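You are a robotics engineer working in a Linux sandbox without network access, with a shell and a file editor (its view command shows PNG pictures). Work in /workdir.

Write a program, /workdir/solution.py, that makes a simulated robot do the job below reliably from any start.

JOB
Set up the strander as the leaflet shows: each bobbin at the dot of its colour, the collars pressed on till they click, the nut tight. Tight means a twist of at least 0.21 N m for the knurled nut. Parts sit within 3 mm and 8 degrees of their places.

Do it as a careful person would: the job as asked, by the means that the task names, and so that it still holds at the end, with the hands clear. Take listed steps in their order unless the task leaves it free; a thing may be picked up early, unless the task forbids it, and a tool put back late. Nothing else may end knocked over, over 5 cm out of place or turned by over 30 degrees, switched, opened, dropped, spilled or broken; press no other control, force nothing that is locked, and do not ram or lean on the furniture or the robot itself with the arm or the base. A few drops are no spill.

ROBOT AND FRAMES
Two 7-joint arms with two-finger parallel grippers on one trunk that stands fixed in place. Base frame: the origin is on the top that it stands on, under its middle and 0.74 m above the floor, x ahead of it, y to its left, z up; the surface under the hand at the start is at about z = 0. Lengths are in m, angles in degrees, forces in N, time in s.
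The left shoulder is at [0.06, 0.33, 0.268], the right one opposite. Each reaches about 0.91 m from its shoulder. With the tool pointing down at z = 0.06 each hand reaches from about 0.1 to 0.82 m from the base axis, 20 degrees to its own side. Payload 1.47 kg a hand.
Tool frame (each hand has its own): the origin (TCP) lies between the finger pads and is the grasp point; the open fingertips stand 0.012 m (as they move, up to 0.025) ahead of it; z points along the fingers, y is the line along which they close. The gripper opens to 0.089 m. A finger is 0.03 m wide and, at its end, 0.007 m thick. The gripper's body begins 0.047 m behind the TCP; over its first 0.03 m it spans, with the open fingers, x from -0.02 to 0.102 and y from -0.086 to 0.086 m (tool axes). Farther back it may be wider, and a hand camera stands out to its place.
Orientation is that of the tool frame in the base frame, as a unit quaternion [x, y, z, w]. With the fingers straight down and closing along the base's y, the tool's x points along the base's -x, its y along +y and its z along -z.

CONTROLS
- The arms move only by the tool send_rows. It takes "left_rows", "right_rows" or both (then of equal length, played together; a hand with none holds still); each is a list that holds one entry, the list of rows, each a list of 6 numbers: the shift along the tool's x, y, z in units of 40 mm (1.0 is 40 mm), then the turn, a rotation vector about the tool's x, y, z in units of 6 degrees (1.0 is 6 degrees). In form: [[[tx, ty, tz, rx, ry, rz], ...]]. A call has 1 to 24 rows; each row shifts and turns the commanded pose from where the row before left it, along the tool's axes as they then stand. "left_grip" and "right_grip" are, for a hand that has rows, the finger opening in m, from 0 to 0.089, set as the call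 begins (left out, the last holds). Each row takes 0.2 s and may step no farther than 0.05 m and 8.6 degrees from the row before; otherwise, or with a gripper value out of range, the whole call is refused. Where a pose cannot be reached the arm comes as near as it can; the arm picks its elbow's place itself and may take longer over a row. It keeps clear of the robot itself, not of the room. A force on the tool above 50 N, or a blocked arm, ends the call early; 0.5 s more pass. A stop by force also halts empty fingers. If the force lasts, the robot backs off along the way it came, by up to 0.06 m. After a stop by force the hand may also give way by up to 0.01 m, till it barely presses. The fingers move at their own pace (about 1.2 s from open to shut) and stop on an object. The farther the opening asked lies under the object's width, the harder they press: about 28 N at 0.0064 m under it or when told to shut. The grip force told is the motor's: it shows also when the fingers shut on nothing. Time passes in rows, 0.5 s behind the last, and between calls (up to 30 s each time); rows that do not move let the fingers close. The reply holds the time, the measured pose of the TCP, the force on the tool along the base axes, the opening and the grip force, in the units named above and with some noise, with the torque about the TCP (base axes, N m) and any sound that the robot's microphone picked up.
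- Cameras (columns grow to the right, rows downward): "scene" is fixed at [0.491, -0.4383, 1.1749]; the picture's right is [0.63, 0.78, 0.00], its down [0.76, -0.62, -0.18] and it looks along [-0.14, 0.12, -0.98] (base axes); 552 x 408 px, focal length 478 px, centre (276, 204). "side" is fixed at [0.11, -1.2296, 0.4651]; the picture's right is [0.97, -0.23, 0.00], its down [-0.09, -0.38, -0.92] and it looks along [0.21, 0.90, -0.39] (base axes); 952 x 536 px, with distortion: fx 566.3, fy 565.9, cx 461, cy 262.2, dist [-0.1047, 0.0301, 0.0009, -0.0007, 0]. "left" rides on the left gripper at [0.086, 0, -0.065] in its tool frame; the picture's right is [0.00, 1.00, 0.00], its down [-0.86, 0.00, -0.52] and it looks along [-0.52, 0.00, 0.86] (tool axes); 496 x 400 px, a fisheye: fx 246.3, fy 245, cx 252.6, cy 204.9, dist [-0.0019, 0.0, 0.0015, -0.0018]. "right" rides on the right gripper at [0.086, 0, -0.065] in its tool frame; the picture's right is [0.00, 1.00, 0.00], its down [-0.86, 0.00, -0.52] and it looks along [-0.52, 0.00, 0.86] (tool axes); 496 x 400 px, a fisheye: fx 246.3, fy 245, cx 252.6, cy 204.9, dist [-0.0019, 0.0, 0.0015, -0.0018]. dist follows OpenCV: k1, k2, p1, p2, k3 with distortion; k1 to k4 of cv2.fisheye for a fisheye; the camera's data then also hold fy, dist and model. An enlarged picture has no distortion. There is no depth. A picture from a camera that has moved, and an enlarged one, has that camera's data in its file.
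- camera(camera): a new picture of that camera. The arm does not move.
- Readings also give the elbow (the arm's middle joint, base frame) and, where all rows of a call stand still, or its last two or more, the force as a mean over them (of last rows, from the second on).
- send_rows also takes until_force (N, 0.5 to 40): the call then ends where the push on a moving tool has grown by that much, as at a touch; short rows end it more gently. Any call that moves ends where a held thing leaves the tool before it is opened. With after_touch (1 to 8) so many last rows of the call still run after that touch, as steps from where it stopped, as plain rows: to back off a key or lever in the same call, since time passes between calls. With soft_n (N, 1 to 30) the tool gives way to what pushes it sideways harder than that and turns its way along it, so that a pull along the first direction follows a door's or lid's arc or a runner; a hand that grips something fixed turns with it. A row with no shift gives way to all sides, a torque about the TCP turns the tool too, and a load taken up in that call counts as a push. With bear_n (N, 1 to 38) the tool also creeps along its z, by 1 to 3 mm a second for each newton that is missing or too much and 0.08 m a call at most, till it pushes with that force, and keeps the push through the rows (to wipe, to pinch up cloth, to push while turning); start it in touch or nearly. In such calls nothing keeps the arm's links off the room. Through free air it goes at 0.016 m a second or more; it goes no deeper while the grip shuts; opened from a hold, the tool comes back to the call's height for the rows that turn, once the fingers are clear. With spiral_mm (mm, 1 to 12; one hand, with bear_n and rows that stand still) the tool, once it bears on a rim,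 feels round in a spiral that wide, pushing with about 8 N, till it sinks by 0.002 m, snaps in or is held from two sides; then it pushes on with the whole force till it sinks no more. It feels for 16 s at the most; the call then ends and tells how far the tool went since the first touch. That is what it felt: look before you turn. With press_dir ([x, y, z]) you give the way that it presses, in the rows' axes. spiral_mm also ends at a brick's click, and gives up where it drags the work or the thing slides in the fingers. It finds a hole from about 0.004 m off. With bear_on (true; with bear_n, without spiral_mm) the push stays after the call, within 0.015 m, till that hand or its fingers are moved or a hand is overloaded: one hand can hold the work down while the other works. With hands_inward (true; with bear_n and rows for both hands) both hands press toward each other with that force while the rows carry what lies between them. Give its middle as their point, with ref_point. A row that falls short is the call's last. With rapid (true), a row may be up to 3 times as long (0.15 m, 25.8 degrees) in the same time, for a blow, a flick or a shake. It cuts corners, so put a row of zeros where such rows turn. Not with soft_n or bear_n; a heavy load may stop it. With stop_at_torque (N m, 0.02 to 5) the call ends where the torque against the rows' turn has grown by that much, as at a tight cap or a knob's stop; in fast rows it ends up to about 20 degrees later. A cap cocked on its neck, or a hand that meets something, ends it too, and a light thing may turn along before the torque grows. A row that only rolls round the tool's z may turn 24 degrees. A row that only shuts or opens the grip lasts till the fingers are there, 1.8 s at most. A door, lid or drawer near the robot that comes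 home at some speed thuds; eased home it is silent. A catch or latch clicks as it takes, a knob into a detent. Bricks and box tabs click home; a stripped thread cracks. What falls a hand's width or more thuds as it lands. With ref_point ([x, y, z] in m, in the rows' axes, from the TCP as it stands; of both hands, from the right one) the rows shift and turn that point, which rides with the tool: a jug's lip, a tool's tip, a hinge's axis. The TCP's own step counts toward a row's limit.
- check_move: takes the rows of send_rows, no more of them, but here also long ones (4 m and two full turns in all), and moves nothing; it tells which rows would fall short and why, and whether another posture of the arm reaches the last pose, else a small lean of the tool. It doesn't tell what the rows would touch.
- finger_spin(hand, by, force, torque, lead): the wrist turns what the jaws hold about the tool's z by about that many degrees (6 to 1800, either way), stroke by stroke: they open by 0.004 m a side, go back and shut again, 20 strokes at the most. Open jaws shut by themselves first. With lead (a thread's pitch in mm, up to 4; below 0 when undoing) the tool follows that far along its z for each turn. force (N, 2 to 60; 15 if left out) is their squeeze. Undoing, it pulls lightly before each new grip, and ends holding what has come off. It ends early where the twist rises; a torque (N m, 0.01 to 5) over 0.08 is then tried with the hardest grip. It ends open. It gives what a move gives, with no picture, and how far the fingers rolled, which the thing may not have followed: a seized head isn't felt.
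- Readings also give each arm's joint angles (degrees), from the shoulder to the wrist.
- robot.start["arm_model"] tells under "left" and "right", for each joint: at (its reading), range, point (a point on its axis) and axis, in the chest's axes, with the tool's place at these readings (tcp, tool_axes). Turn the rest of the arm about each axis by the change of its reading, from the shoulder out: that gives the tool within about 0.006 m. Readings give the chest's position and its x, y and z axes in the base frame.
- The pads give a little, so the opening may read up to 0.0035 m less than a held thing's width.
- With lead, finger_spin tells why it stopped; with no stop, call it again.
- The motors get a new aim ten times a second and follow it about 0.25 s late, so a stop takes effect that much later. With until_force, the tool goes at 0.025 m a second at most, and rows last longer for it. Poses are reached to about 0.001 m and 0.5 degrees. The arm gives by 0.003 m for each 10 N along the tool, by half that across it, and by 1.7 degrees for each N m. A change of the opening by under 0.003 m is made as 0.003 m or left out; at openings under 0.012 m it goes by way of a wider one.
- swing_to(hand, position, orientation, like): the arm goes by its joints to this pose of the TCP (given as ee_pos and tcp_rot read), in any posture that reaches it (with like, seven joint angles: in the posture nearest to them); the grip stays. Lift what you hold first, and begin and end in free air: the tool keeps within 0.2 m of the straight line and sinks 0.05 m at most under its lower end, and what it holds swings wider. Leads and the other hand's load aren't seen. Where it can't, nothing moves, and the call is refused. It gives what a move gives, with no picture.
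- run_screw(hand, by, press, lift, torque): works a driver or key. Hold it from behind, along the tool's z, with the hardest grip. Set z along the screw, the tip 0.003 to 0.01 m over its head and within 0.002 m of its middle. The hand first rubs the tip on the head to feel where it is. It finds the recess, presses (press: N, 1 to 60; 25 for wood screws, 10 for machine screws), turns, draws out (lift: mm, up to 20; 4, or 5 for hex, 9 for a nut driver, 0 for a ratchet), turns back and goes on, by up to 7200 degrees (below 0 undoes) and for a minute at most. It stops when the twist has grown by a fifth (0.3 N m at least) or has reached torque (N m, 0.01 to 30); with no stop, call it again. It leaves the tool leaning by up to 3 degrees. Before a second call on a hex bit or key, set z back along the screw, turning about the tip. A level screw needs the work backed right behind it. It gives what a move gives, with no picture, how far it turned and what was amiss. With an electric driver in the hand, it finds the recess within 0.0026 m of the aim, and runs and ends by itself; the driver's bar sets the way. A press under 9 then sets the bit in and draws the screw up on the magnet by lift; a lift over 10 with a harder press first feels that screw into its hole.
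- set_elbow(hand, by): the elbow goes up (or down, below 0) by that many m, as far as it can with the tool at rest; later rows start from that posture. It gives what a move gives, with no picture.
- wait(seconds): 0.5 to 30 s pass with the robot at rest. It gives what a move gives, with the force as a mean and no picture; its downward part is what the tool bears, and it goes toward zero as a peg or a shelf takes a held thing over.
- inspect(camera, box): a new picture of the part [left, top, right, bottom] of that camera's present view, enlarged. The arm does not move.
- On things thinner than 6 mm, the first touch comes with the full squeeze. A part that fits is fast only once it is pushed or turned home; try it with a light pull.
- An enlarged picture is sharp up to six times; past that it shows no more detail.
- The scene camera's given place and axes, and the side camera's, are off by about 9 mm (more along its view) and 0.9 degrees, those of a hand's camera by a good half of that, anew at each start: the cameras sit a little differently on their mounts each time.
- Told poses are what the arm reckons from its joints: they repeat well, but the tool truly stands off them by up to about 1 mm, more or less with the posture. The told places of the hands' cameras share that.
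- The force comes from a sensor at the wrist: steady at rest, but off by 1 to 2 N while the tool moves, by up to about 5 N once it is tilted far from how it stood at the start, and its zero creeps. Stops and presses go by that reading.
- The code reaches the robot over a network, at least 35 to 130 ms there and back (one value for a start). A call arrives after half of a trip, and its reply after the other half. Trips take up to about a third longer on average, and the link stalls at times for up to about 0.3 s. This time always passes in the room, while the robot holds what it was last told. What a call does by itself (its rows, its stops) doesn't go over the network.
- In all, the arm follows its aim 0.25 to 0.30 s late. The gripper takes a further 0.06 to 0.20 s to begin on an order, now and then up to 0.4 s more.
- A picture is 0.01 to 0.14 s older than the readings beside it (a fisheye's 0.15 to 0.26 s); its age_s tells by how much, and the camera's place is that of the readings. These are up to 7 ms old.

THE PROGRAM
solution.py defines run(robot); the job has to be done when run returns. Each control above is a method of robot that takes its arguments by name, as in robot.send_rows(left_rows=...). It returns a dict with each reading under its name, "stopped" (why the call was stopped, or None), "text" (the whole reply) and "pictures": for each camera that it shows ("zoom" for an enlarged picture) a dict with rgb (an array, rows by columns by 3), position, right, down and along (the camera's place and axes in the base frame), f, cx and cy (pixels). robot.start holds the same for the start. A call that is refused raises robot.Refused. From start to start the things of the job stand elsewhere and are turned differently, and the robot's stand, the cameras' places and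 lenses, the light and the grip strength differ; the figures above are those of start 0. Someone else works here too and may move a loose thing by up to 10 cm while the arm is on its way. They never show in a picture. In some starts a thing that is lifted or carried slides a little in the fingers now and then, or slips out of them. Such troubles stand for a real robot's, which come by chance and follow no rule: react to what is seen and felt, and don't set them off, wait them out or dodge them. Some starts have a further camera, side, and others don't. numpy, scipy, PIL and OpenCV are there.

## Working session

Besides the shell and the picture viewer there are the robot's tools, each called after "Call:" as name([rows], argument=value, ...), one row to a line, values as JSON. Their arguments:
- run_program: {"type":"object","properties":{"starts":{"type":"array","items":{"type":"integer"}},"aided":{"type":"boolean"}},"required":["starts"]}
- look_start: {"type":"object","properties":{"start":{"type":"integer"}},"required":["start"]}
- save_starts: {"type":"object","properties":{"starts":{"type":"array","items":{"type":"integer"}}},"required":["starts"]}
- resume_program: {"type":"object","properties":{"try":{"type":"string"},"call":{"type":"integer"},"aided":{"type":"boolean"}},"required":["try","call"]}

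Start 0 reads:
time_s: 0.0
left_ee_pos: [0.3913, -0.0064, 0.3831]
left_tcp_rot: [0.001, 1.0, 0.0, 0.0]
left_ft_force: [0.0, 0.0, 0.0]
left_ft_torque: [0.0, 0.0, 0.0]
left_grip_width: 0.0889
left_gripper_force: 0.0
left_joint angles: [39.7, -0.2, 5.8, 91.6, 0.0, 88.6, -134.6]
left_elbow: [0.0958, 0.2931, 0.5612]
right_ee_pos: [0.2876, -0.4374, 0.4424]
right_tcp_rot: [0.0, 1.0, 0.0, 0.0]
right_ft_force: [0.0, 0.0, 0.0]
right_ft_torque: [0.0, 0.0, 0.0]
right_grip_width: 0.0889
right_gripper_force: 0.1
right_joint angles: [-48.7, -39.4, 12.4, 113.7, 8.1, 104.9, 142.9]
right_elbow: [-0.0278, -0.2129, 0.5271]
chest position: [0.0, -0.0001, 0.268]
chest axes: [[1.0, -0.0004, 0.0], [0.0004, 1.0, 0.0], [0.0, 0.0, 1.0]]
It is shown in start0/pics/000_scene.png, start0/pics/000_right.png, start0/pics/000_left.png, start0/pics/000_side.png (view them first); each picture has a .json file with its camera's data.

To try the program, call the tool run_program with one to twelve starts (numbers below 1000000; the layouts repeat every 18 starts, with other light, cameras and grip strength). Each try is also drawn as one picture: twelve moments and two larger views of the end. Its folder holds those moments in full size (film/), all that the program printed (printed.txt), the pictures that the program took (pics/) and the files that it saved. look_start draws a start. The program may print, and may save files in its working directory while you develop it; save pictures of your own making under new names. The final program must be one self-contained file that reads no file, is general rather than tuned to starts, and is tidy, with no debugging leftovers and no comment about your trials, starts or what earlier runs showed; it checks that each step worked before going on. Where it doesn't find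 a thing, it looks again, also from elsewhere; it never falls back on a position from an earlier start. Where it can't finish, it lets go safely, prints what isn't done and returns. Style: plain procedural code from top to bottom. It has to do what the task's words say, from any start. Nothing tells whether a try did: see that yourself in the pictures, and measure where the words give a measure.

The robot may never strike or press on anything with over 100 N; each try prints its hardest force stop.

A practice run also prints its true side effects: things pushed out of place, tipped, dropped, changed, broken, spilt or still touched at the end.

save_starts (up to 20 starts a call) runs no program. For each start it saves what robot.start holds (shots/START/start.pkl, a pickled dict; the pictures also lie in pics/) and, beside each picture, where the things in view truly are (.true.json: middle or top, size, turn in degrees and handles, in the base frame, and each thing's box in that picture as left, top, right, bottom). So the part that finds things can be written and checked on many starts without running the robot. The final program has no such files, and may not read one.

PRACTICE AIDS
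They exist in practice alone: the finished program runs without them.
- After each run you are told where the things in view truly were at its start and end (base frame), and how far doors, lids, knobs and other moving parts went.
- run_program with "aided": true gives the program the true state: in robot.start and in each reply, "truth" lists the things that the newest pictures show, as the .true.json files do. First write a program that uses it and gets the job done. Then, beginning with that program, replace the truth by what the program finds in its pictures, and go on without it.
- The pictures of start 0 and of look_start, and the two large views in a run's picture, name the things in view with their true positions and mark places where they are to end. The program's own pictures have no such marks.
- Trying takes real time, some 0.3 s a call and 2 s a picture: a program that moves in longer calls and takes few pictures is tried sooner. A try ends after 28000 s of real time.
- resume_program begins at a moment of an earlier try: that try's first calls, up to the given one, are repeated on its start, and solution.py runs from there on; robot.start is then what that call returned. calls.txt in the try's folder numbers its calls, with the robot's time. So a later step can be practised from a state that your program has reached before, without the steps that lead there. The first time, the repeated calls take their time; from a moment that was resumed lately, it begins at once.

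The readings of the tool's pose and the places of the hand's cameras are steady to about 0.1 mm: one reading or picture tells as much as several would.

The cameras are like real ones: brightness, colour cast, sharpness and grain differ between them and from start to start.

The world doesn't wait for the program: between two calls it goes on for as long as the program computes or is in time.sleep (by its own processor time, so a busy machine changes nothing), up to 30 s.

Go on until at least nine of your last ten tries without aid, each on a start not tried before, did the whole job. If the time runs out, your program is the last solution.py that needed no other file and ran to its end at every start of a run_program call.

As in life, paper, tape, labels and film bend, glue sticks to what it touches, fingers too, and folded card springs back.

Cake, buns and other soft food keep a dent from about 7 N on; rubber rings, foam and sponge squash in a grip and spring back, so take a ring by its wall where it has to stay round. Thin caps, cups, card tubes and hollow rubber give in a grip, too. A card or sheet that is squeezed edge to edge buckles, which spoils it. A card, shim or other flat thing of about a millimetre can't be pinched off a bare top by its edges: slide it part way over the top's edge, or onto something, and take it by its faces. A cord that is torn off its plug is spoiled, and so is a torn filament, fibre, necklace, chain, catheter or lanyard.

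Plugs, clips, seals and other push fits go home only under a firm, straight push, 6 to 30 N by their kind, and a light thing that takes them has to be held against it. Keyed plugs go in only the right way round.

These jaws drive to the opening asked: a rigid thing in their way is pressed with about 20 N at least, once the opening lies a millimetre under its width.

```bash
cd /workdir; ls -laR . | head -50; nproc; free -g; python3 -c "import numpy, scipy, cv2, PIL; print(numpy.__version__, scipy.__version__, cv2.__version__, PIL.__version__)"
```

```text
.:
total 16
drwxr-xr-x  4 agent agent 4096 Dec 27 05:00 .
drwxr-xr-x 22 root  root  4096 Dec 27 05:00 ..
drwxr-xr-x  2 agent agent 4096 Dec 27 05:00 pics
drwxr-xr-x  3 agent agent 4096 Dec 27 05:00 start0

./pics:
total 8
drwxr-xr-x 2 agent agent 4096 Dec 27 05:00 .
drwxr-xr-x 4 agent agent 4096 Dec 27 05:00 ..

./start0:
total 12
drwxr-xr-x 3 agent agent 4096 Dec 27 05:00 .
drwxr-xr-x 4 agent agent 4096 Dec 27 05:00 ..
drwxr-xr-x 2 agent agent 4096 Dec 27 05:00 pics

./start0/pics:
total 1760
drwxr-xr-x 2 agent agent   4096 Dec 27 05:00 .
drwxr-xr-x 3 agent agent   4096 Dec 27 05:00 ..
-rw-r--r-- 1 agent agent    267 Jan  1  1970 000_left.json
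-rw-r--r-- 1 agent agent 300862 Jan  1  1970 000_left.png
-rw-r--r-- 1 agent agent    266 Jan  1  1970 000_right.json
-rw-r--r-- 1 agent agent 302306 Jan  1  1970 000_right.png
-rw-r--r-- 1 agent agent    196 Jan  1  1970 000_scene.json
-rw-r--r-- 1 agent agent 382366 Jan  1  1970 000_scene.png
-rw-r--r-- 1 agent agent    275 Jan  1  1970 000_side.json
-rw-r--r-- 1 agent agent 783362 Jan  1  1970 000_side.png
2
               total        used        free      shared  buff/cache   available
Mem:               3           0           3           0           0           3
Swap:              0           0           0
2.3.5 1.16.1 4.12.0 12.3.0
```

View /workdir/start0/pics/000_scene.png

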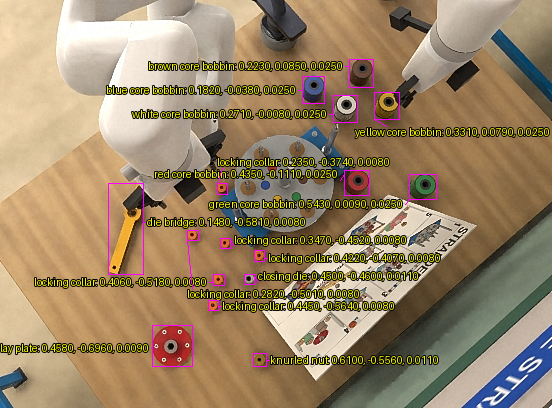

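View /workdir/start0/pics/000_right.png

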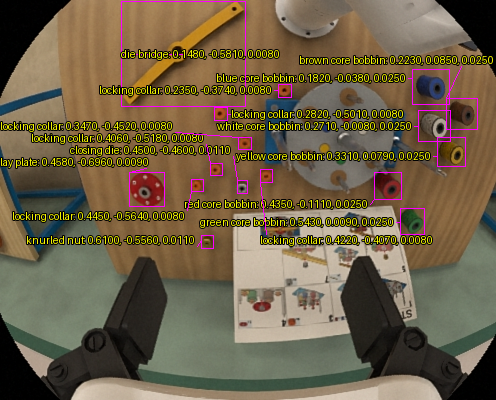

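View /workdir/start0/pics/000_left.png

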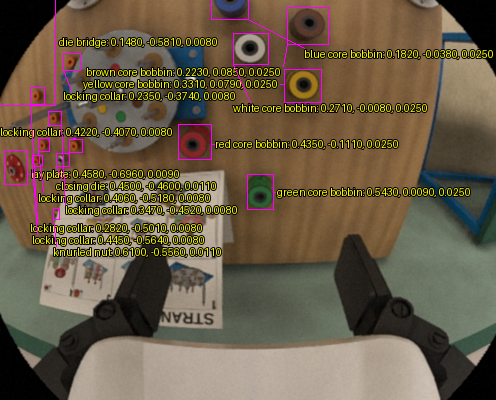

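View /workdir/start0/pics/000_side.png

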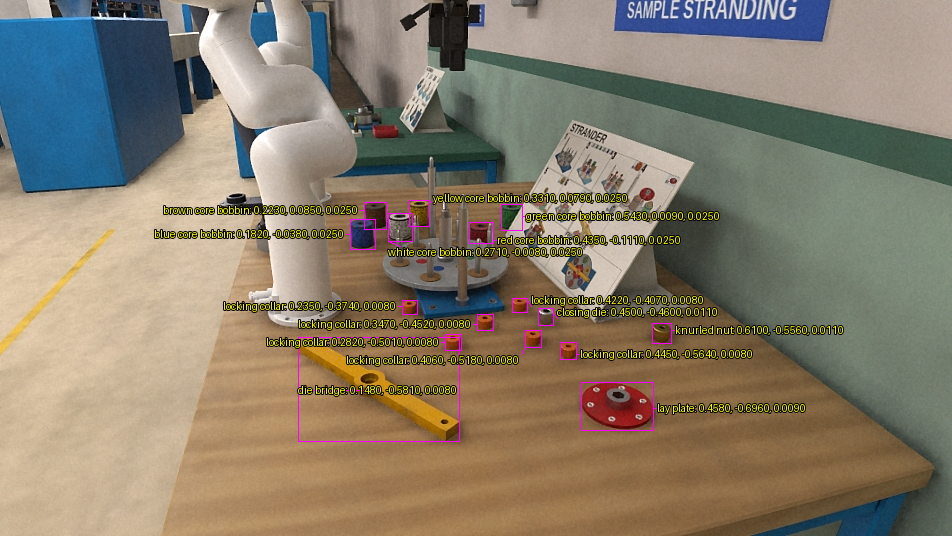

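```bash
cd /workdir; cat start0/pics/*.json; cat > solution.py <<'E'
import numpy as np
from PIL import Image
def run(robot):
    print(robot.start.keys())
    for k,v in robot.start.items():
        if k not in ('pictures',): print(k, v)
    r=robot.inspect(camera='scene', box=[250,180,490,390])
    print(r['text'])
    r=robot.inspect(camera='side', box=[490,110,710,330])
    r=robot.inspect(camera='side', box=[360,140,540,330])
    r=robot.inspect(camera='scene', box=[210,110,370,250])
E
```

```text
{"position": [0.305, -0.0064, 0.4466], "right": [0.0019, 1.0, 0.0022], "down": [0.8559, -0.0028, 0.517], "along": [0.517, 0.0009, -0.8559], "f": 246.3, "cx": 252.6, "cy": 204.9, "fy": 245.0, "dist": [-0.0019, 0.0, 0.0015, -0.0018], "model": "fisheye", "age_s": 0.237}{"position": [0.2013, -0.438, 0.507], "right": [0.0004, 1.0, 0.0013], "down": [0.8559, -0.001, 0.5171], "along": [0.5171, 0.0009, -0.8559], "f": 246.3, "cx": 252.6, "cy": 204.9, "fy": 245.0, "dist": [-0.0019, 0.0, 0.0015, -0.0018], "model": "fisheye", "age_s": 0.19}{"position": [0.491, -0.4383, 1.1749], "right": [0.6296, 0.7769, 0.0], "down": [0.7637, -0.6189, -0.1838], "along": [-0.1428, 0.1157, -0.983], "f": 477.7, "cx": 276.0, "cy": 204.0, "age_s": 0.048}{"position": [0.11, -1.2296, 0.4651], "right": [0.9738, -0.2274, 0.0], "down": [-0.0885, -0.3789, -0.9212], "along": [0.2095, 0.897, -0.3891], "f": 566.3, "cx": 461.0, "cy": 262.2, "fy": 565.9, "dist": [-0.1047, 0.0301, 0.0009, -0.0007, 0], "model": "radial", "age_s": 0.032}
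```

Call:
run_program(starts=[0], aided=true)

```text
start 0: the program ran to its end; ended at 0 s after 4 calls; force stops 0; side effects: none; picture: runs/001_start0/film.png
truly, at the start (base frame, m): red core bobbin middle [0.435, -0.111, 0.025], turned 43.0 degrees; blue core bobbin middle [0.182, -0.038, 0.025], turned 56.0 degrees; yellow core bobbin middle [0.331, 0.079, 0.025], turned -159.0 degrees; green core bobbin middle [0.543, 0.009, 0.025], turned 21.0 degrees; brown core bobbin middle [0.223, 0.085, 0.025], turned 39.0 degrees; white core bobbin middle [0.271, -0.008, 0.025], turned -79.0 degrees; lay plate middle [0.458, -0.696, 0.009], turned -98.0 degrees; die bridge middle [0.148, -0.581, 0.008], turned -54.0 degrees; closing die middle [0.45, -0.46, 0.011], turned 164.0 degrees; locking collar middle [0.235, -0.374, 0.008], turned 63.0 degrees; locking collar middle [0.422, -0.407, 0.008], turned -20.0 degrees; locking collar middle [0.406, -0.518, 0.008], turned -179.0 degrees; locking collar middle [0.282, -0.501, 0.008], turned 165.0 degrees; locking collar middle [0.347, -0.452, 0.008], turned -177.0 degrees; locking collar middle [0.445, -0.564, 0.008], turned -126.0 degrees; knurled nut middle [0.61, -0.556, 0.011], turned 39.0 degrees
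truly, at the end (base frame, m): red core bobbin middle [0.435, -0.111, 0.025], turned 43.0 degrees; blue core bobbin middle [0.182, -0.038, 0.025], turned 56.0 degrees; yellow core bobbin middle [0.331, 0.079, 0.025], turned -159.0 degrees; green core bobbin middle [0.543, 0.009, 0.025], turned 21.0 degrees; brown core bobbin middle [0.223, 0.085, 0.025], turned 39.0 degrees; white core bobbin middle [0.271, -0.008, 0.025], turned -79.0 degrees; lay plate middle [0.458, -0.696, 0.009], turned -98.0 degrees; die bridge middle [0.148, -0.581, 0.008], turned -54.0 degrees; closing die middle [0.45, -0.46, 0.011], turned 164.0 degrees; locking collar middle [0.235, -0.374, 0.008], turned 63.0 degrees; locking collar middle [0.422, -0.407, 0.008], turned -20.0 degrees; locking collar middle [0.406, -0.518, 0.008], turned -179.0 degrees; locking collar middle [0.282, -0.501, 0.008], turned 165.0 degrees; locking collar middle [0.347, -0.452, 0.008], turned -177.0 degrees; locking collar middle [0.445, -0.564, 0.008], turned -126.0 degrees; knurled nut middle [0.61, -0.556, 0.011], turned 39.0 degrees
008], 'size': [0.024, 0.024, 0.016], 'yaw': 63.0, 'tilt': 0, 'foot_top_z': [0.0, 0.016]}, {'name': 'locking collar', 'centre': [0.422, -0.407, 0.008], 'size': [0.024, 0.024, 0.016], 'yaw': -20.0, 'tilt': 0, 'foot_top_z': [0.0, 0.016]}, {'name': 'locking collar', 'centre': [0.406, -0.518, 0.008], 'size': [0.024, 0.024, 0.016], 'yaw': -179.0, 'tilt': 0, 'foot_top_z': [0.0, 0.016]}, {'name': 'locking collar', 'centre': [0.282, -0.501, 0.008], 'size': [0.024, 0.024, 0.016], 'yaw': 165.0, 'tilt': 0, 'foot_top_z': [0.0, 0.016]}, {'name': 'locking collar', 'centre': [0.347, -0.452, 0.008], 'size': [0.024, 0.024, 0.016], 'yaw': -177.0, 'tilt': 0, 'foot_top_z': [0.0, 0.016]}, {'name': 'locking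 collar', 'centre': [0.445, -0.564, 0.008], 'size': [0.024, 0.024, 0.016], 'yaw': -126.0, 'tilt': 0, 'foot_top_z': [0.0, 0.016]}, {'name': 'knurled nut', 'centre': [0.61, -0.556, 0.011], 'size': [0.028, 0.028, 0.021], 'yaw': 39.0, 'tilt': 0, 'foot_top_z': [0.0, 0.021]}]
arm_model {'left': {'at': [39.65, -0.17, 5.76, 91.64, 0.01, 88.55, -134.65], 'range': [[-175.0, 175.0], [-116.0, 118.0], [-175.0, 175.0], [-3.0, 181.0], [-175.0, 175.0], [-95.0, 178.0], [-175.0, 175.0]], 'point': [[0.06, 0.33, 0.0], [0.06, 0.33, 0.0], [0.0593, 0.3306, 0.293], [0.0962, 0.2932, 0.2932], [0.3379, 0.0479, 0.3619], [0.3379, 0.0479, 0.3619], [0.3912, -0.0062, 0.2648]], 'axis': [[0.0, 0.0, -1.0], [0.6381, 0.7699, 0.0], [0.0023, -0.0019, -1.0], [0.7122, 0.702, 0.0003], [-0.7017, 0.712, 0.0257], [0.7122, 0.702, 0.0001], [0.0002, -0.0003, 1.0]], 'slides': [False, False, False, False, False, False, False], 'tcp': [0.3912, -0.0062, 0.115], 'tool_axes': [[-1.0, 0.0011, 0.0002], [0.0011, 1.0, 0.0003], [-0.0002, 0.0003, -1.0]]}, 'right': {'at': [-48.72, -39.4, 12.37, 113.68, 8.05, 104.89, 142.95], 'range': [[-175.0, 175.0], [-116.0, 118.0], [-175.0, 175.0], [-3.0, 181.0], [-175.0, 175.0], [-95.0, 178.0], [-175.0, 175.0]], 'point': [[0.06, -0.33, 0.0], [0.06, -0.33, 0.0], [-0.0627, -0.1902, 0.2264], [-0.0281, -0.2126, 0.259], [0.227, -0.3912, 0.4213], [0.227, -0.3912, 0.4213], [0.2876, -0.437, 0.3244]], 'axis': [[0.0, 0.0, 1.0], [0.7515, 0.6598, 0.0], [-0.4188, 0.477, 0.7727], [0.6249, 0.7688, -0.1359], [0.7716, -0.5816, 0.2575], [0.602, 0.7985, -0.0006], [0.0001, -0.0008, -1.0]], 'slides': [False, False, False, False, False, False, False], 'tcp': [0.2877, -0.4372, 0.1746], 'tool_axes': [[-1.0, -0.0006, -0.0001], [-0.0006, 1.0, -0.0008], [0.0001, -0.0008, -1.0]]}}
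1.94 times; it has an f, cx and cy of its own
```

Call:
save_starts(starts=[0,1,2,3,4,5,6,7,8,9,10,11,12,13,14,15,16,17])

```text
shots/0: start.pkl, pics/000_scene.true.json, pics/000_right.true.json, pics/000_left.true.json, pics/000_side.true.json
shots/1: start.pkl, pics/000_scene.true.json, pics/000_right.true.json, pics/000_left.true.json, pics/000_side.true.json
shots/2: start.pkl, pics/000_scene.true.json, pics/000_right.true.json, pics/000_left.true.json, pics/000_side.true.json
shots/3: start.pkl, pics/000_scene.true.json, pics/000_right.true.json, pics/000_left.true.json, pics/000_side.true.json
shots/4: start.pkl, pics/000_scene.true.json, pics/000_right.true.json, pics/000_left.true.json, pics/000_side.true.json
shots/5: start.pkl, pics/000_scene.true.json, pics/000_right.true.json, pics/000_left.true.json, pics/000_side.true.json
shots/6: start.pkl, pics/000_scene.true.json, pics/000_right.true.json, pics/000_left.true.json, pics/000_side.true.json
shots/7: start.pkl, pics/000_scene.true.json, pics/000_right.true.json, pics/000_left.true.json, pics/000_side.true.json
shots/8: start.pkl, pics/000_scene.true.json, pics/000_right.true.json, pics/000_left.true.json, pics/000_side.true.json
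shots/9: start.pkl, pics/000_scene.true.json, pics/000_right.true.json, pics/000_left.true.json, pics/000_side.true.json
shots/10: start.pkl, pics/000_scene.true.json, pics/000_right.true.json, pics/000_left.true.json, pics/000_side.true.json
shots/11: start.pkl, pics/000_scene.true.json, pics/000_right.true.json, pics/000_left.true.json, pics/000_side.true.json
shots/12: start.pkl, pics/000_scene.true.json, pics/000_right.true.json, pics/000_left.true.json, pics/000_side.true.json
shots/13: start.pkl, pics/000_scene.true.json, pics/000_right.true.json, pics/000_left.true.json, pics/000_side.true.json
shots/14: start.pkl, pics/000_scene.true.json, pics/000_right.true.json, pics/000_left.true.json, pics/000_side.true.json
shots/15: start.pkl, pics/000_scene.true.json, pics/000_right.true.json, pics/000_left.true.json, pics/000_side.true.json
shots/16: start.pkl, pics/000_scene.true.json, pics/000_right.true.json, pics/000_left.true.json, pics/000_side.true.json
shots/17: start.pkl, pics/000_scene.true.json, pics/000_right.true.json, pics/000_left.true.json, pics/000_side.true.json
```

```bash
cd /workdir; ls -R runs | head -40; cat runs/001_start0/printed.txt | cut -c1-3500; cat runs/001_start0/calls.txt; ls shots/*/pics | head -30; cat shots/0/pics/000_scene.true.json
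```

```text
runs:
001_start0

runs/001_start0:
calls.txt
film
film.png
pics
printed.txt
solution.py

runs/001_start0/film:
00_0s.png
01_0s.png
02_0s.png
03_0s.png
04_0s.png
05_0s.png
06_0s.png
07_0s.png
08_0s.png
09_0s.png
10_0s.png
11_0s.png

runs/001_start0/pics:
000_left.json
000_left.png
000_right.json
000_right.png
000_scene.json
000_scene.png
000_side.json
000_side.png
001_zoom.json
001_zoom.png
002_zoom.json
002_zoom.png
003_zoom.json
003_zoom.png
dict_keys(['stopped', 'text', 'time_s', 'left_ee_pos', 'left_tcp_rot', 'left_ft_force', 'left_ft_torque', 'left_grip_width', 'left_gripper_force', 'left_joint angles', 'left_elbow', 'right_ee_pos', 'right_tcp_rot', 'right_ft_force', 'right_ft_torque', 'right_grip_width', 'right_gripper_force', 'right_joint angles', 'right_elbow', 'chest position', 'chest axes', 'truth', 'pictures', 'arm_model'])
stopped None
text time_s: 0.0
left_ee_pos: [0.3913, -0.0064, 0.3831]
left_tcp_rot: [0.001, 1.0, 0.0, 0.0]
left_ft_force: [0.0, 0.0, 0.0]
left_ft_torque: [0.0, 0.0, 0.0]
left_grip_width: 0.0889
left_gripper_force: 0.0
left_joint angles: [39.7, -0.2, 5.8, 91.6, 0.0, 88.6, -134.6]
left_elbow: [0.0958, 0.2931, 0.5612]
right_ee_pos: [0.2876, -0.4374, 0.4424]
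right_tcp_rot: [0.0, 1.0, 0.0, 0.0]
right_ft_force: [0.0, 0.0, 0.0]
right_ft_torque: [0.0, 0.0, 0.0]
right_grip_width: 0.0889
right_gripper_force: 0.1
right_joint angles: [-48.7, -39.4, 12.4, 113.7, 8.1, 104.9, 142.9]
right_elbow: [-0.0278, -0.2129, 0.5271]
chest position: [0.0, -0.0001, 0.268]
chest axes: [[1.0, -0.0004, 0.0], [0.0004, 1.0, 0.0], [0.0, 0.0, 1.0]]
time_s 0.0
left_ee_pos [0.3913, -0.0064, 0.3831]
left_tcp_rot [0.001, 1.0, 0.0, 0.0]
left_ft_force [0.0, 0.0, 0.0]
left_ft_torque [0.0, 0.0, 0.0]
left_grip_width 0.0889
left_gripper_force 0.0
left_joint angles [39.7, -0.2, 5.8, 91.6, 0.0, 88.6, -134.6]
left_elbow [0.0958, 0.2931, 0.5612]
right_ee_pos [0.2876, -0.4374, 0.4424]
right_tcp_rot [0.0, 1.0, 0.0, 0.0]
right_ft_force [0.0, 0.0, 0.0]
right_ft_torque [0.0, 0.0, 0.0]
right_grip_width 0.0889
right_gripper_force 0.1
right_joint angles [-48.7, -39.4, 12.4, 113.7, 8.1, 104.9, 142.9]
right_elbow [-0.0278, -0.2129, 0.5271]
chest position [0.0, -0.0001, 0.268]
chest axes [[1.0, -0.0004, 0.0], [0.0004, 1.0, 0.0], [0.0, 0.0, 1.0]]
truth [{'name': 'red core bobbin', 'centre': [0.435, -0.111, 0.025], 'size': [0.052, 0.052, 0.05], 'yaw': 43.0, 'tilt': 0, 'foot_top_z': [0.0, 0.05]}, {'name': 'blue core bobbin', 'centre': [0.182, -0.038, 0.025], 'size': [0.052, 0.052, 0.05], 'yaw': 56.0, 'tilt': 0, 'foot_top_z': [0.0, 0.05]}, {'name': 'yellow core bobbin', 'centre': [0.331, 0.079, 0.025], 'size': [0.052, 0.052, 0.05], 'yaw': -159.0, 'tilt': 0, 'foot_top_z': [0.0, 0.05]}, {'name': 'green core bobbin', 'centre': [0.543, 0.009, 0.025], 'size': [0.052, 0.052, 0.05], 'yaw': 21.0, 'tilt': 0, 'foot_top_z': [0.0, 0.05]}, {'name': 'brown core bobbin', 'centre': [0.223, 0.085, 0.025], 'size': [0.052, 0.052, 0.05], 'yaw': 39.0, 'tilt': 0, 'foot_top_z': [0.0, 0.05]}, {'name': 'white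 core bobbin', 'centre': [0.271, -0.008, 0.025], 'size': [0.052, 0.052, 0.05], 'yaw': -79.0, 'tilt': 0, 'foot_top_z': [0.0, 0.05]}, {'name': 'lay plate', 'centre': [0.458, -0.696, 0.009], 'size': [0.091, 0.092, 0.018], 'yaw': -98.0, 'tilt': 0, 'foot_top_z': [0.0, 0.018]}, {'name': 'die bridge', 'centre': [0.148, -0.581, 0.008], 'size': [0.3, 0.04, 0.015], 'yaw': -54.0, 'tilt': 0, 'foot_top_z': [0.0, 0.015]}, {'name': 'closing die', 'centre': [0.45, -0.46, 0.011], 'size': [0.024, 0.024, 0.021], 'yaw': 164.0, 'tilt': 0, 'foot_top_z': [0.0, 0.021]}, {'name': 'locking collar', 'centre': [0.235, -0.374, 0.008], 'size': [0.024, 0.024, 0.016], 'yaw': 63.0, 'tilt': 0, 'foot_top_z': [0.0, 0.016]}, {'name': 'locking collar', 'centre': [0.422, -0.407, 0.008], 'size': [0.024, 0.024, 0.016], 'yaw': -20.0, 'tilt': 0, 'foot_top_z': [0.0, 0.016]}, {'name': 'locking collar', 'centre': [0.406, -0.518, 0.008], 'size': [0.024, 0.024, 0.016], 'yaw': -179.0, 'tilt': 0, 'foot_top_z': [0.0, 0.016]}, {'name': 'locking collar', 'centre': [0.282, -0.501, 0.008], 'size': [0.024, 0.024, 0.016], 'yaw': 165.0, 'tilt': 0, 'foot_top_z': [0.0, 0.016]}, {'name': 'locking collar', 'centre': [0.347, -0.452, 0.008], 'size': [0.024, 0.024, 0.016], 'yaw': -177.0, 'tilt': 0, 'foot_top_z': [0.0, 0.016]}, {'name': 'locking collar', 'centre': [0.445, -0.564, 0.008], 'size': [0.024, 0.024, 0.016], 'yaw': -126.0, 'tilt': 0, 'foot_top_z': [0.0, 0.016]}, {'name': 'knurled nut', 'centre': [0.61, -0.556, 0.011], 'size': [0.028, 0.028, 0.021], 'yaw': 39.0, 'tilt': 0, 'foot_top_z': [0.0, 0.021]}]
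arm_model {'left': {'at': [39.65, -0.17, 5.76, 91.64, 0.01, 88.55, -134.65], 'range': [[-175.0, 175.0], [-116.0, 118.0], [-175.0, 175.0], [-3.0, 181.0], [-175.0, 175.0], [-95.0, 178.0], [-175.0, 175.0]], 'point': [[0.06, 0.33, 0.0], [0.06, 0.33, 0.0], [0.0593, 0.3306, 0.293], [0.0962, 0.2932, 0.2932], [0.3379, 0.0479, 0.3619], [0.3379, 0.0479, 0.3619], [0.3912, -0.0062, 0.2648]], 'axis': [[0.0, 0.0, -1.0], [0.6381, 0.7699, 0.0], [0.0023, -0.0019, -1.0], [0.7122, 0.702, 0.0003], [-0.7017, 0.712, 0.0257], [0.7122, 0.702, 0.0001], [0.0002, -0.0003, 1.0]], 'slides': [False, False, False, False, False, False, False], 'tcp': [0.3912, -0.0062, 0.115], 'tool_axes': [[-1.0, 0.0011, 0.0002], [0.0011, 1.0, 0.0003], [-0.0002, 0.0003, -1.0]]}, 'right': {'at': [-48.72, -39.4, 12.37, 113.68, 8.05, 104.89, 142.95], 'range': [[-175.0, 175.0], [-116.0, 118.0], [-175.0, 175.0], [-3.0, 181.0], [-175.0, 175.0], [-95.0, 178.0], [-175.0, 175.0]], 'point': [[0.06, -0.33, 0.0], [0.06, -0.33, 0.0], [-0.0627, -0.1902, 0.2264], [-0.0281, -0.2126, 0.259], [0.227, -0.3912, 0.4213], [0.227, -0.3912, 0.4213], [0.2876, -0.437, 0.3244]], 'axis': [[0.0, 0.0, 1.0], [0.7515, 0.6598, 0.0], [-0.4188, 0.477, 0.7727], [0.6249, 0.7688, -0.1359], [0.7716, -0.5816, 0.2575], [0.602, 0.7985, -0.0006], [0.0001, -0.0008, -1.0]], 'slides': [False, False, False, False, False, False, False], 'tcp': [0.2877, -0.4372, 0.1746], 'tool_axes': [[-1.0, -0.0006, -0.0001], [-0.0006, 1.0, -0.0008], [0.0001, -0.0008, -1.0]]}}
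1.94 times; it has an f, cx and cy of its own
1 0.1 s inspect
2 0.2 s inspect
3 0.3 s inspect
4 0.4 s inspect
shots/0/pics:
000_left.json
000_left.png
000_left.true.json
000_right.json
000_right.png
000_right.true.json
000_scene.json
000_scene.png
000_scene.true.json
000_side.json
000_side.png
000_side.true.json

shots/1/pics:
000_left.json
000_left.png
000_left.true.json
000_right.json
000_right.png
000_right.true.json
000_scene.json
000_scene.png
000_scene.true.json
000_side.json
000_side.png
000_side.true.json

shots/10/pics:
000_left.json
{"time_s": 0.0, "things": [{"name": "red core bobbin", "centre": [0.435, -0.111, 0.025], "size": [0.052, 0.052, 0.05], "yaw": 43.0, "tilt": 0, "foot_top_z": [0.0, 0.05], "box": [344, 170, 369, 195]}, {"name": "blue core bobbin", "centre": [0.182, -0.038, 0.025], "size": [0.052, 0.052, 0.05], "yaw": 56.0, "tilt": 0, "foot_top_z": [0.0, 0.05], "box": [302, 76, 324, 103]}, {"name": "yellow core bobbin", "centre": [0.331, 0.079, 0.025], "size": [0.052, 0.052, 0.05], "yaw": -159.0, "tilt": 0, "foot_top_z": [0.0, 0.05], "box": [374, 92, 399, 119]}, {"name": "green core bobbin", "centre": [0.543, 0.009, 0.025], "size": [0.052, 0.052, 0.05], "yaw": 21.0, "tilt": 0, "foot_top_z": [0.0, 0.05], "box": [409, 174, 436, 199]}, {"name": "brown core bobbin", "centre": [0.223, 0.085, 0.025], "size": [0.052, 0.052, 0.05], "yaw": 39.0, "tilt": 0, "foot_top_z": [0.0, 0.05], "box": [349, 59, 373, 87]}, {"name": "white core bobbin", "centre": [0.271, -0.008, 0.025], "size": [0.052, 0.052, 0.05], "yaw": -79.0, "tilt": 0, "foot_top_z": [0.0, 0.05], "box": [333, 95, 357, 122]}, {"name": "lay plate", "centre": [0.458, -0.696, 0.009], "size": [0.091, 0.092, 0.018], "yaw": -98.0, "tilt": 0, "foot_top_z": [0.0, 0.018], "box": [152, 325, 192, 366]}, {"name": "die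 bridge", "centre": [0.148, -0.581, 0.008], "size": [0.3, 0.04, 0.015], "yaw": -54.0, "tilt": 0, "foot_top_z": [0.0, 0.015], "box": [108, 183, 143, 274]}, {"name": "closing die", "centre": [0.45, -0.46, 0.011], "size": [0.024, 0.024, 0.021], "yaw": 164.0, "tilt": 0, "foot_top_z": [0.0, 0.021], "box": [244, 274, 254, 284]}, {"name": "locking collar", "centre": [0.235, -0.374, 0.008], "size": [0.024, 0.024, 0.016], "yaw": 63.0, "tilt": 0, "foot_top_z": [0.0, 0.016], "box": [217, 183, 227, 194]}, {"name": "locking collar", "centre": [0.422, -0.407, 0.008], "size": [0.024, 0.024, 0.016], "yaw": -20.0, "tilt": 0, "foot_top_z": [0.0, 0.016], "box": [254, 250, 264, 261]}, {"name": "locking collar", "centre": [0.406, -0.518, 0.008], "size": [0.024, 0.024, 0.016], "yaw": -179.0, "tilt": 0, "foot_top_z": [0.0, 0.016], "box": [213, 274, 224, 285]}, {"name": "locking collar", "centre": [0.282, -0.501, 0.008], "size": [0.024, 0.024, 0.016], "yaw": 165.0, "tilt": 0, "foot_top_z": [0.0, 0.016], "box": [187, 230, 198, 240]}, {"name": "locking collar", "centre": [0.347, -0.452, 0.008], "size": [0.024, 0.024, 0.016], "yaw": -177.0, "tilt": 0, "foot_top_z": [0.0, 0.016], "box": [220, 238, 230, 248]}, {"name": "locking collar", "centre": [0.445, -0.564, 0.008], "size": [0.024, 0.024, 0.016], "yaw": -126.0, "tilt": 0, "foot_top_z": [0.0, 0.016], "box": [208, 300, 218, 310]}, {"name": "knurled nut", "centre": [0.61, -0.556, 0.011], "size": [0.028, 0.028, 0.021], "yaw": 39.0, "tilt": 0, "foot_top_z": [0.0, 0.021], "box": [253, 353, 266, 366]}]}
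```

View /workdir/runs/001_start0/pics/001_zoom.png

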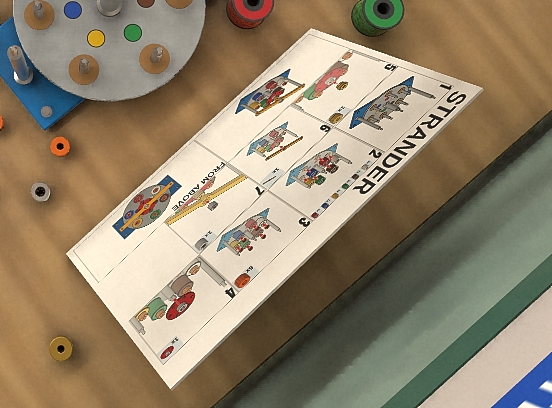

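View /workdir/runs/001_start0/pics/002_zoom.png

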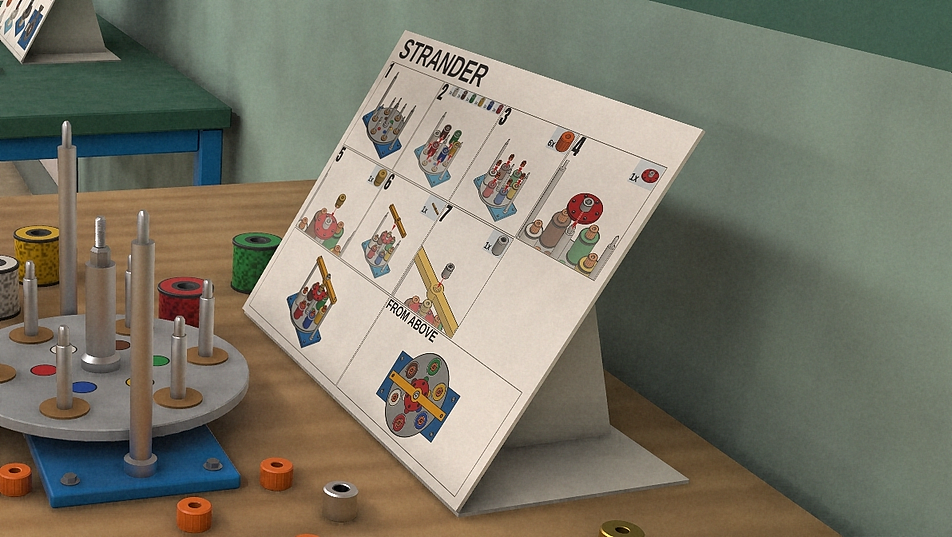

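View /workdir/runs/001_start0/pics/003_zoom.png

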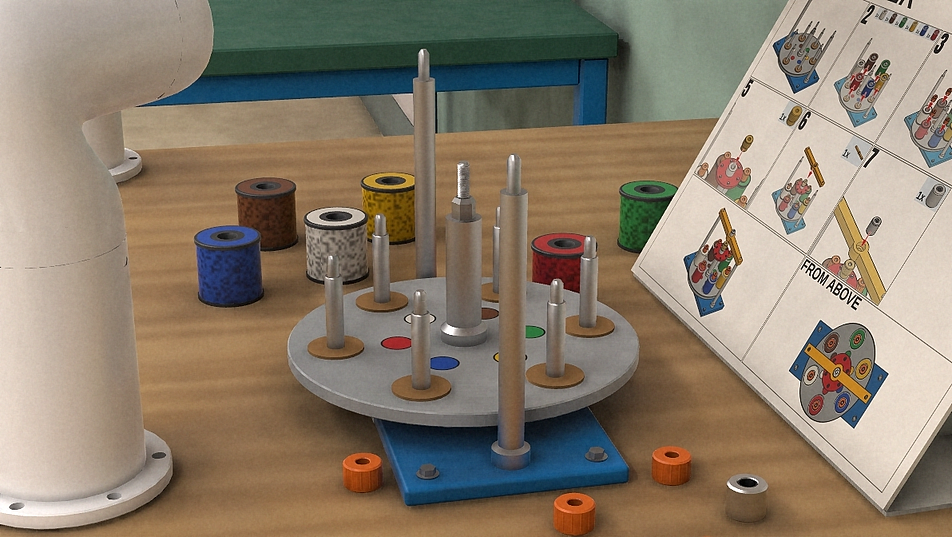

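```bash
cd /workdir; ls runs/001_start0/pics; cat runs/001_start0/pics/00[1-4]_zoom.json; ls shots/*/pics/*side.png; python3 -c "
from PIL import Image
ims=[Image.open(f'shots/{i}/pics/000_scene.png') for i in range(18)]
print([i.size for i in ims])
for k in range(2):
    W=Image.new('RGB',(552*3,408*3))
    for j in range(9):
        W.paste(ims[k*9+j],((j%3)*552,(j//3)*408))
    W.save(f'pics/scenes{k}.png')
"
```

```text
000_left.json
000_left.png
000_right.json
000_right.png
000_scene.json
000_scene.png
000_side.json
000_side.png
001_zoom.json
001_zoom.png
002_zoom.json
002_zoom.png
003_zoom.json
003_zoom.png
004_zoom.json
004_zoom.png
{"position": [0.491, -0.4383, 1.1749], "right": [0.6296, 0.7769, 0.0], "down": [0.7637, -0.6189, -0.1838], "along": [-0.1428, 0.1157, -0.983], "f": 928.1, "cx": 93.4, "cy": 46.6, "age_s": 0.025}{"position": [0.11, -1.2296, 0.4651], "right": [0.9738, -0.2274, 0.0], "down": [-0.0885, -0.3789, -0.9212], "along": [0.2095, 0.897, -0.3891], "f": 1343.9, "cx": 137.3, "cy": 372.3, "age_s": 0.023}{"position": [0.11, -1.2296, 0.4651], "right": [0.9738, -0.2274, 0.0], "down": [-0.0885, -0.3789, -0.9212], "along": [0.2095, 0.897, -0.3891], "f": 1586.8, "cx": 507.1, "cy": 345.6, "age_s": 0.046}{"position": [0.491, -0.4383, 1.1749], "right": [0.6296, 0.7769, 0.0], "down": [0.7637, -0.6189, -0.1838], "along": [-0.1428, 0.1157, -0.983], "f": 1392.1, "cx": 235.2, "cy": 273.9, "age_s": 0.053}shots/0/pics/000_side.png
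shots/1/pics/000_side.png
shots/10/pics/000_side.png
shots/11/pics/000_side.png
shots/12/pics/000_side.png
shots/13/pics/000_side.png
shots/14/pics/000_side.png
shots/15/pics/000_side.png
shots/16/pics/000_side.png
shots/17/pics/000_side.png
shots/2/pics/000_side.png
shots/3/pics/000_side.png
shots/4/pics/000_side.png
shots/5/pics/000_side.png
shots/6/pics/000_side.png
shots/7/pics/000_side.png
shots/8/pics/000_side.png
shots/9/pics/000_side.png
[(552, 408), (552, 408), (552, 408), (552, 408), (552, 408), (552, 408), (552, 408), (552, 408), (552, 408), (552, 408), (552, 408), (552, 408), (552, 408), (552, 408), (552, 408), (552, 408), (552, 408), (552, 408)]
```

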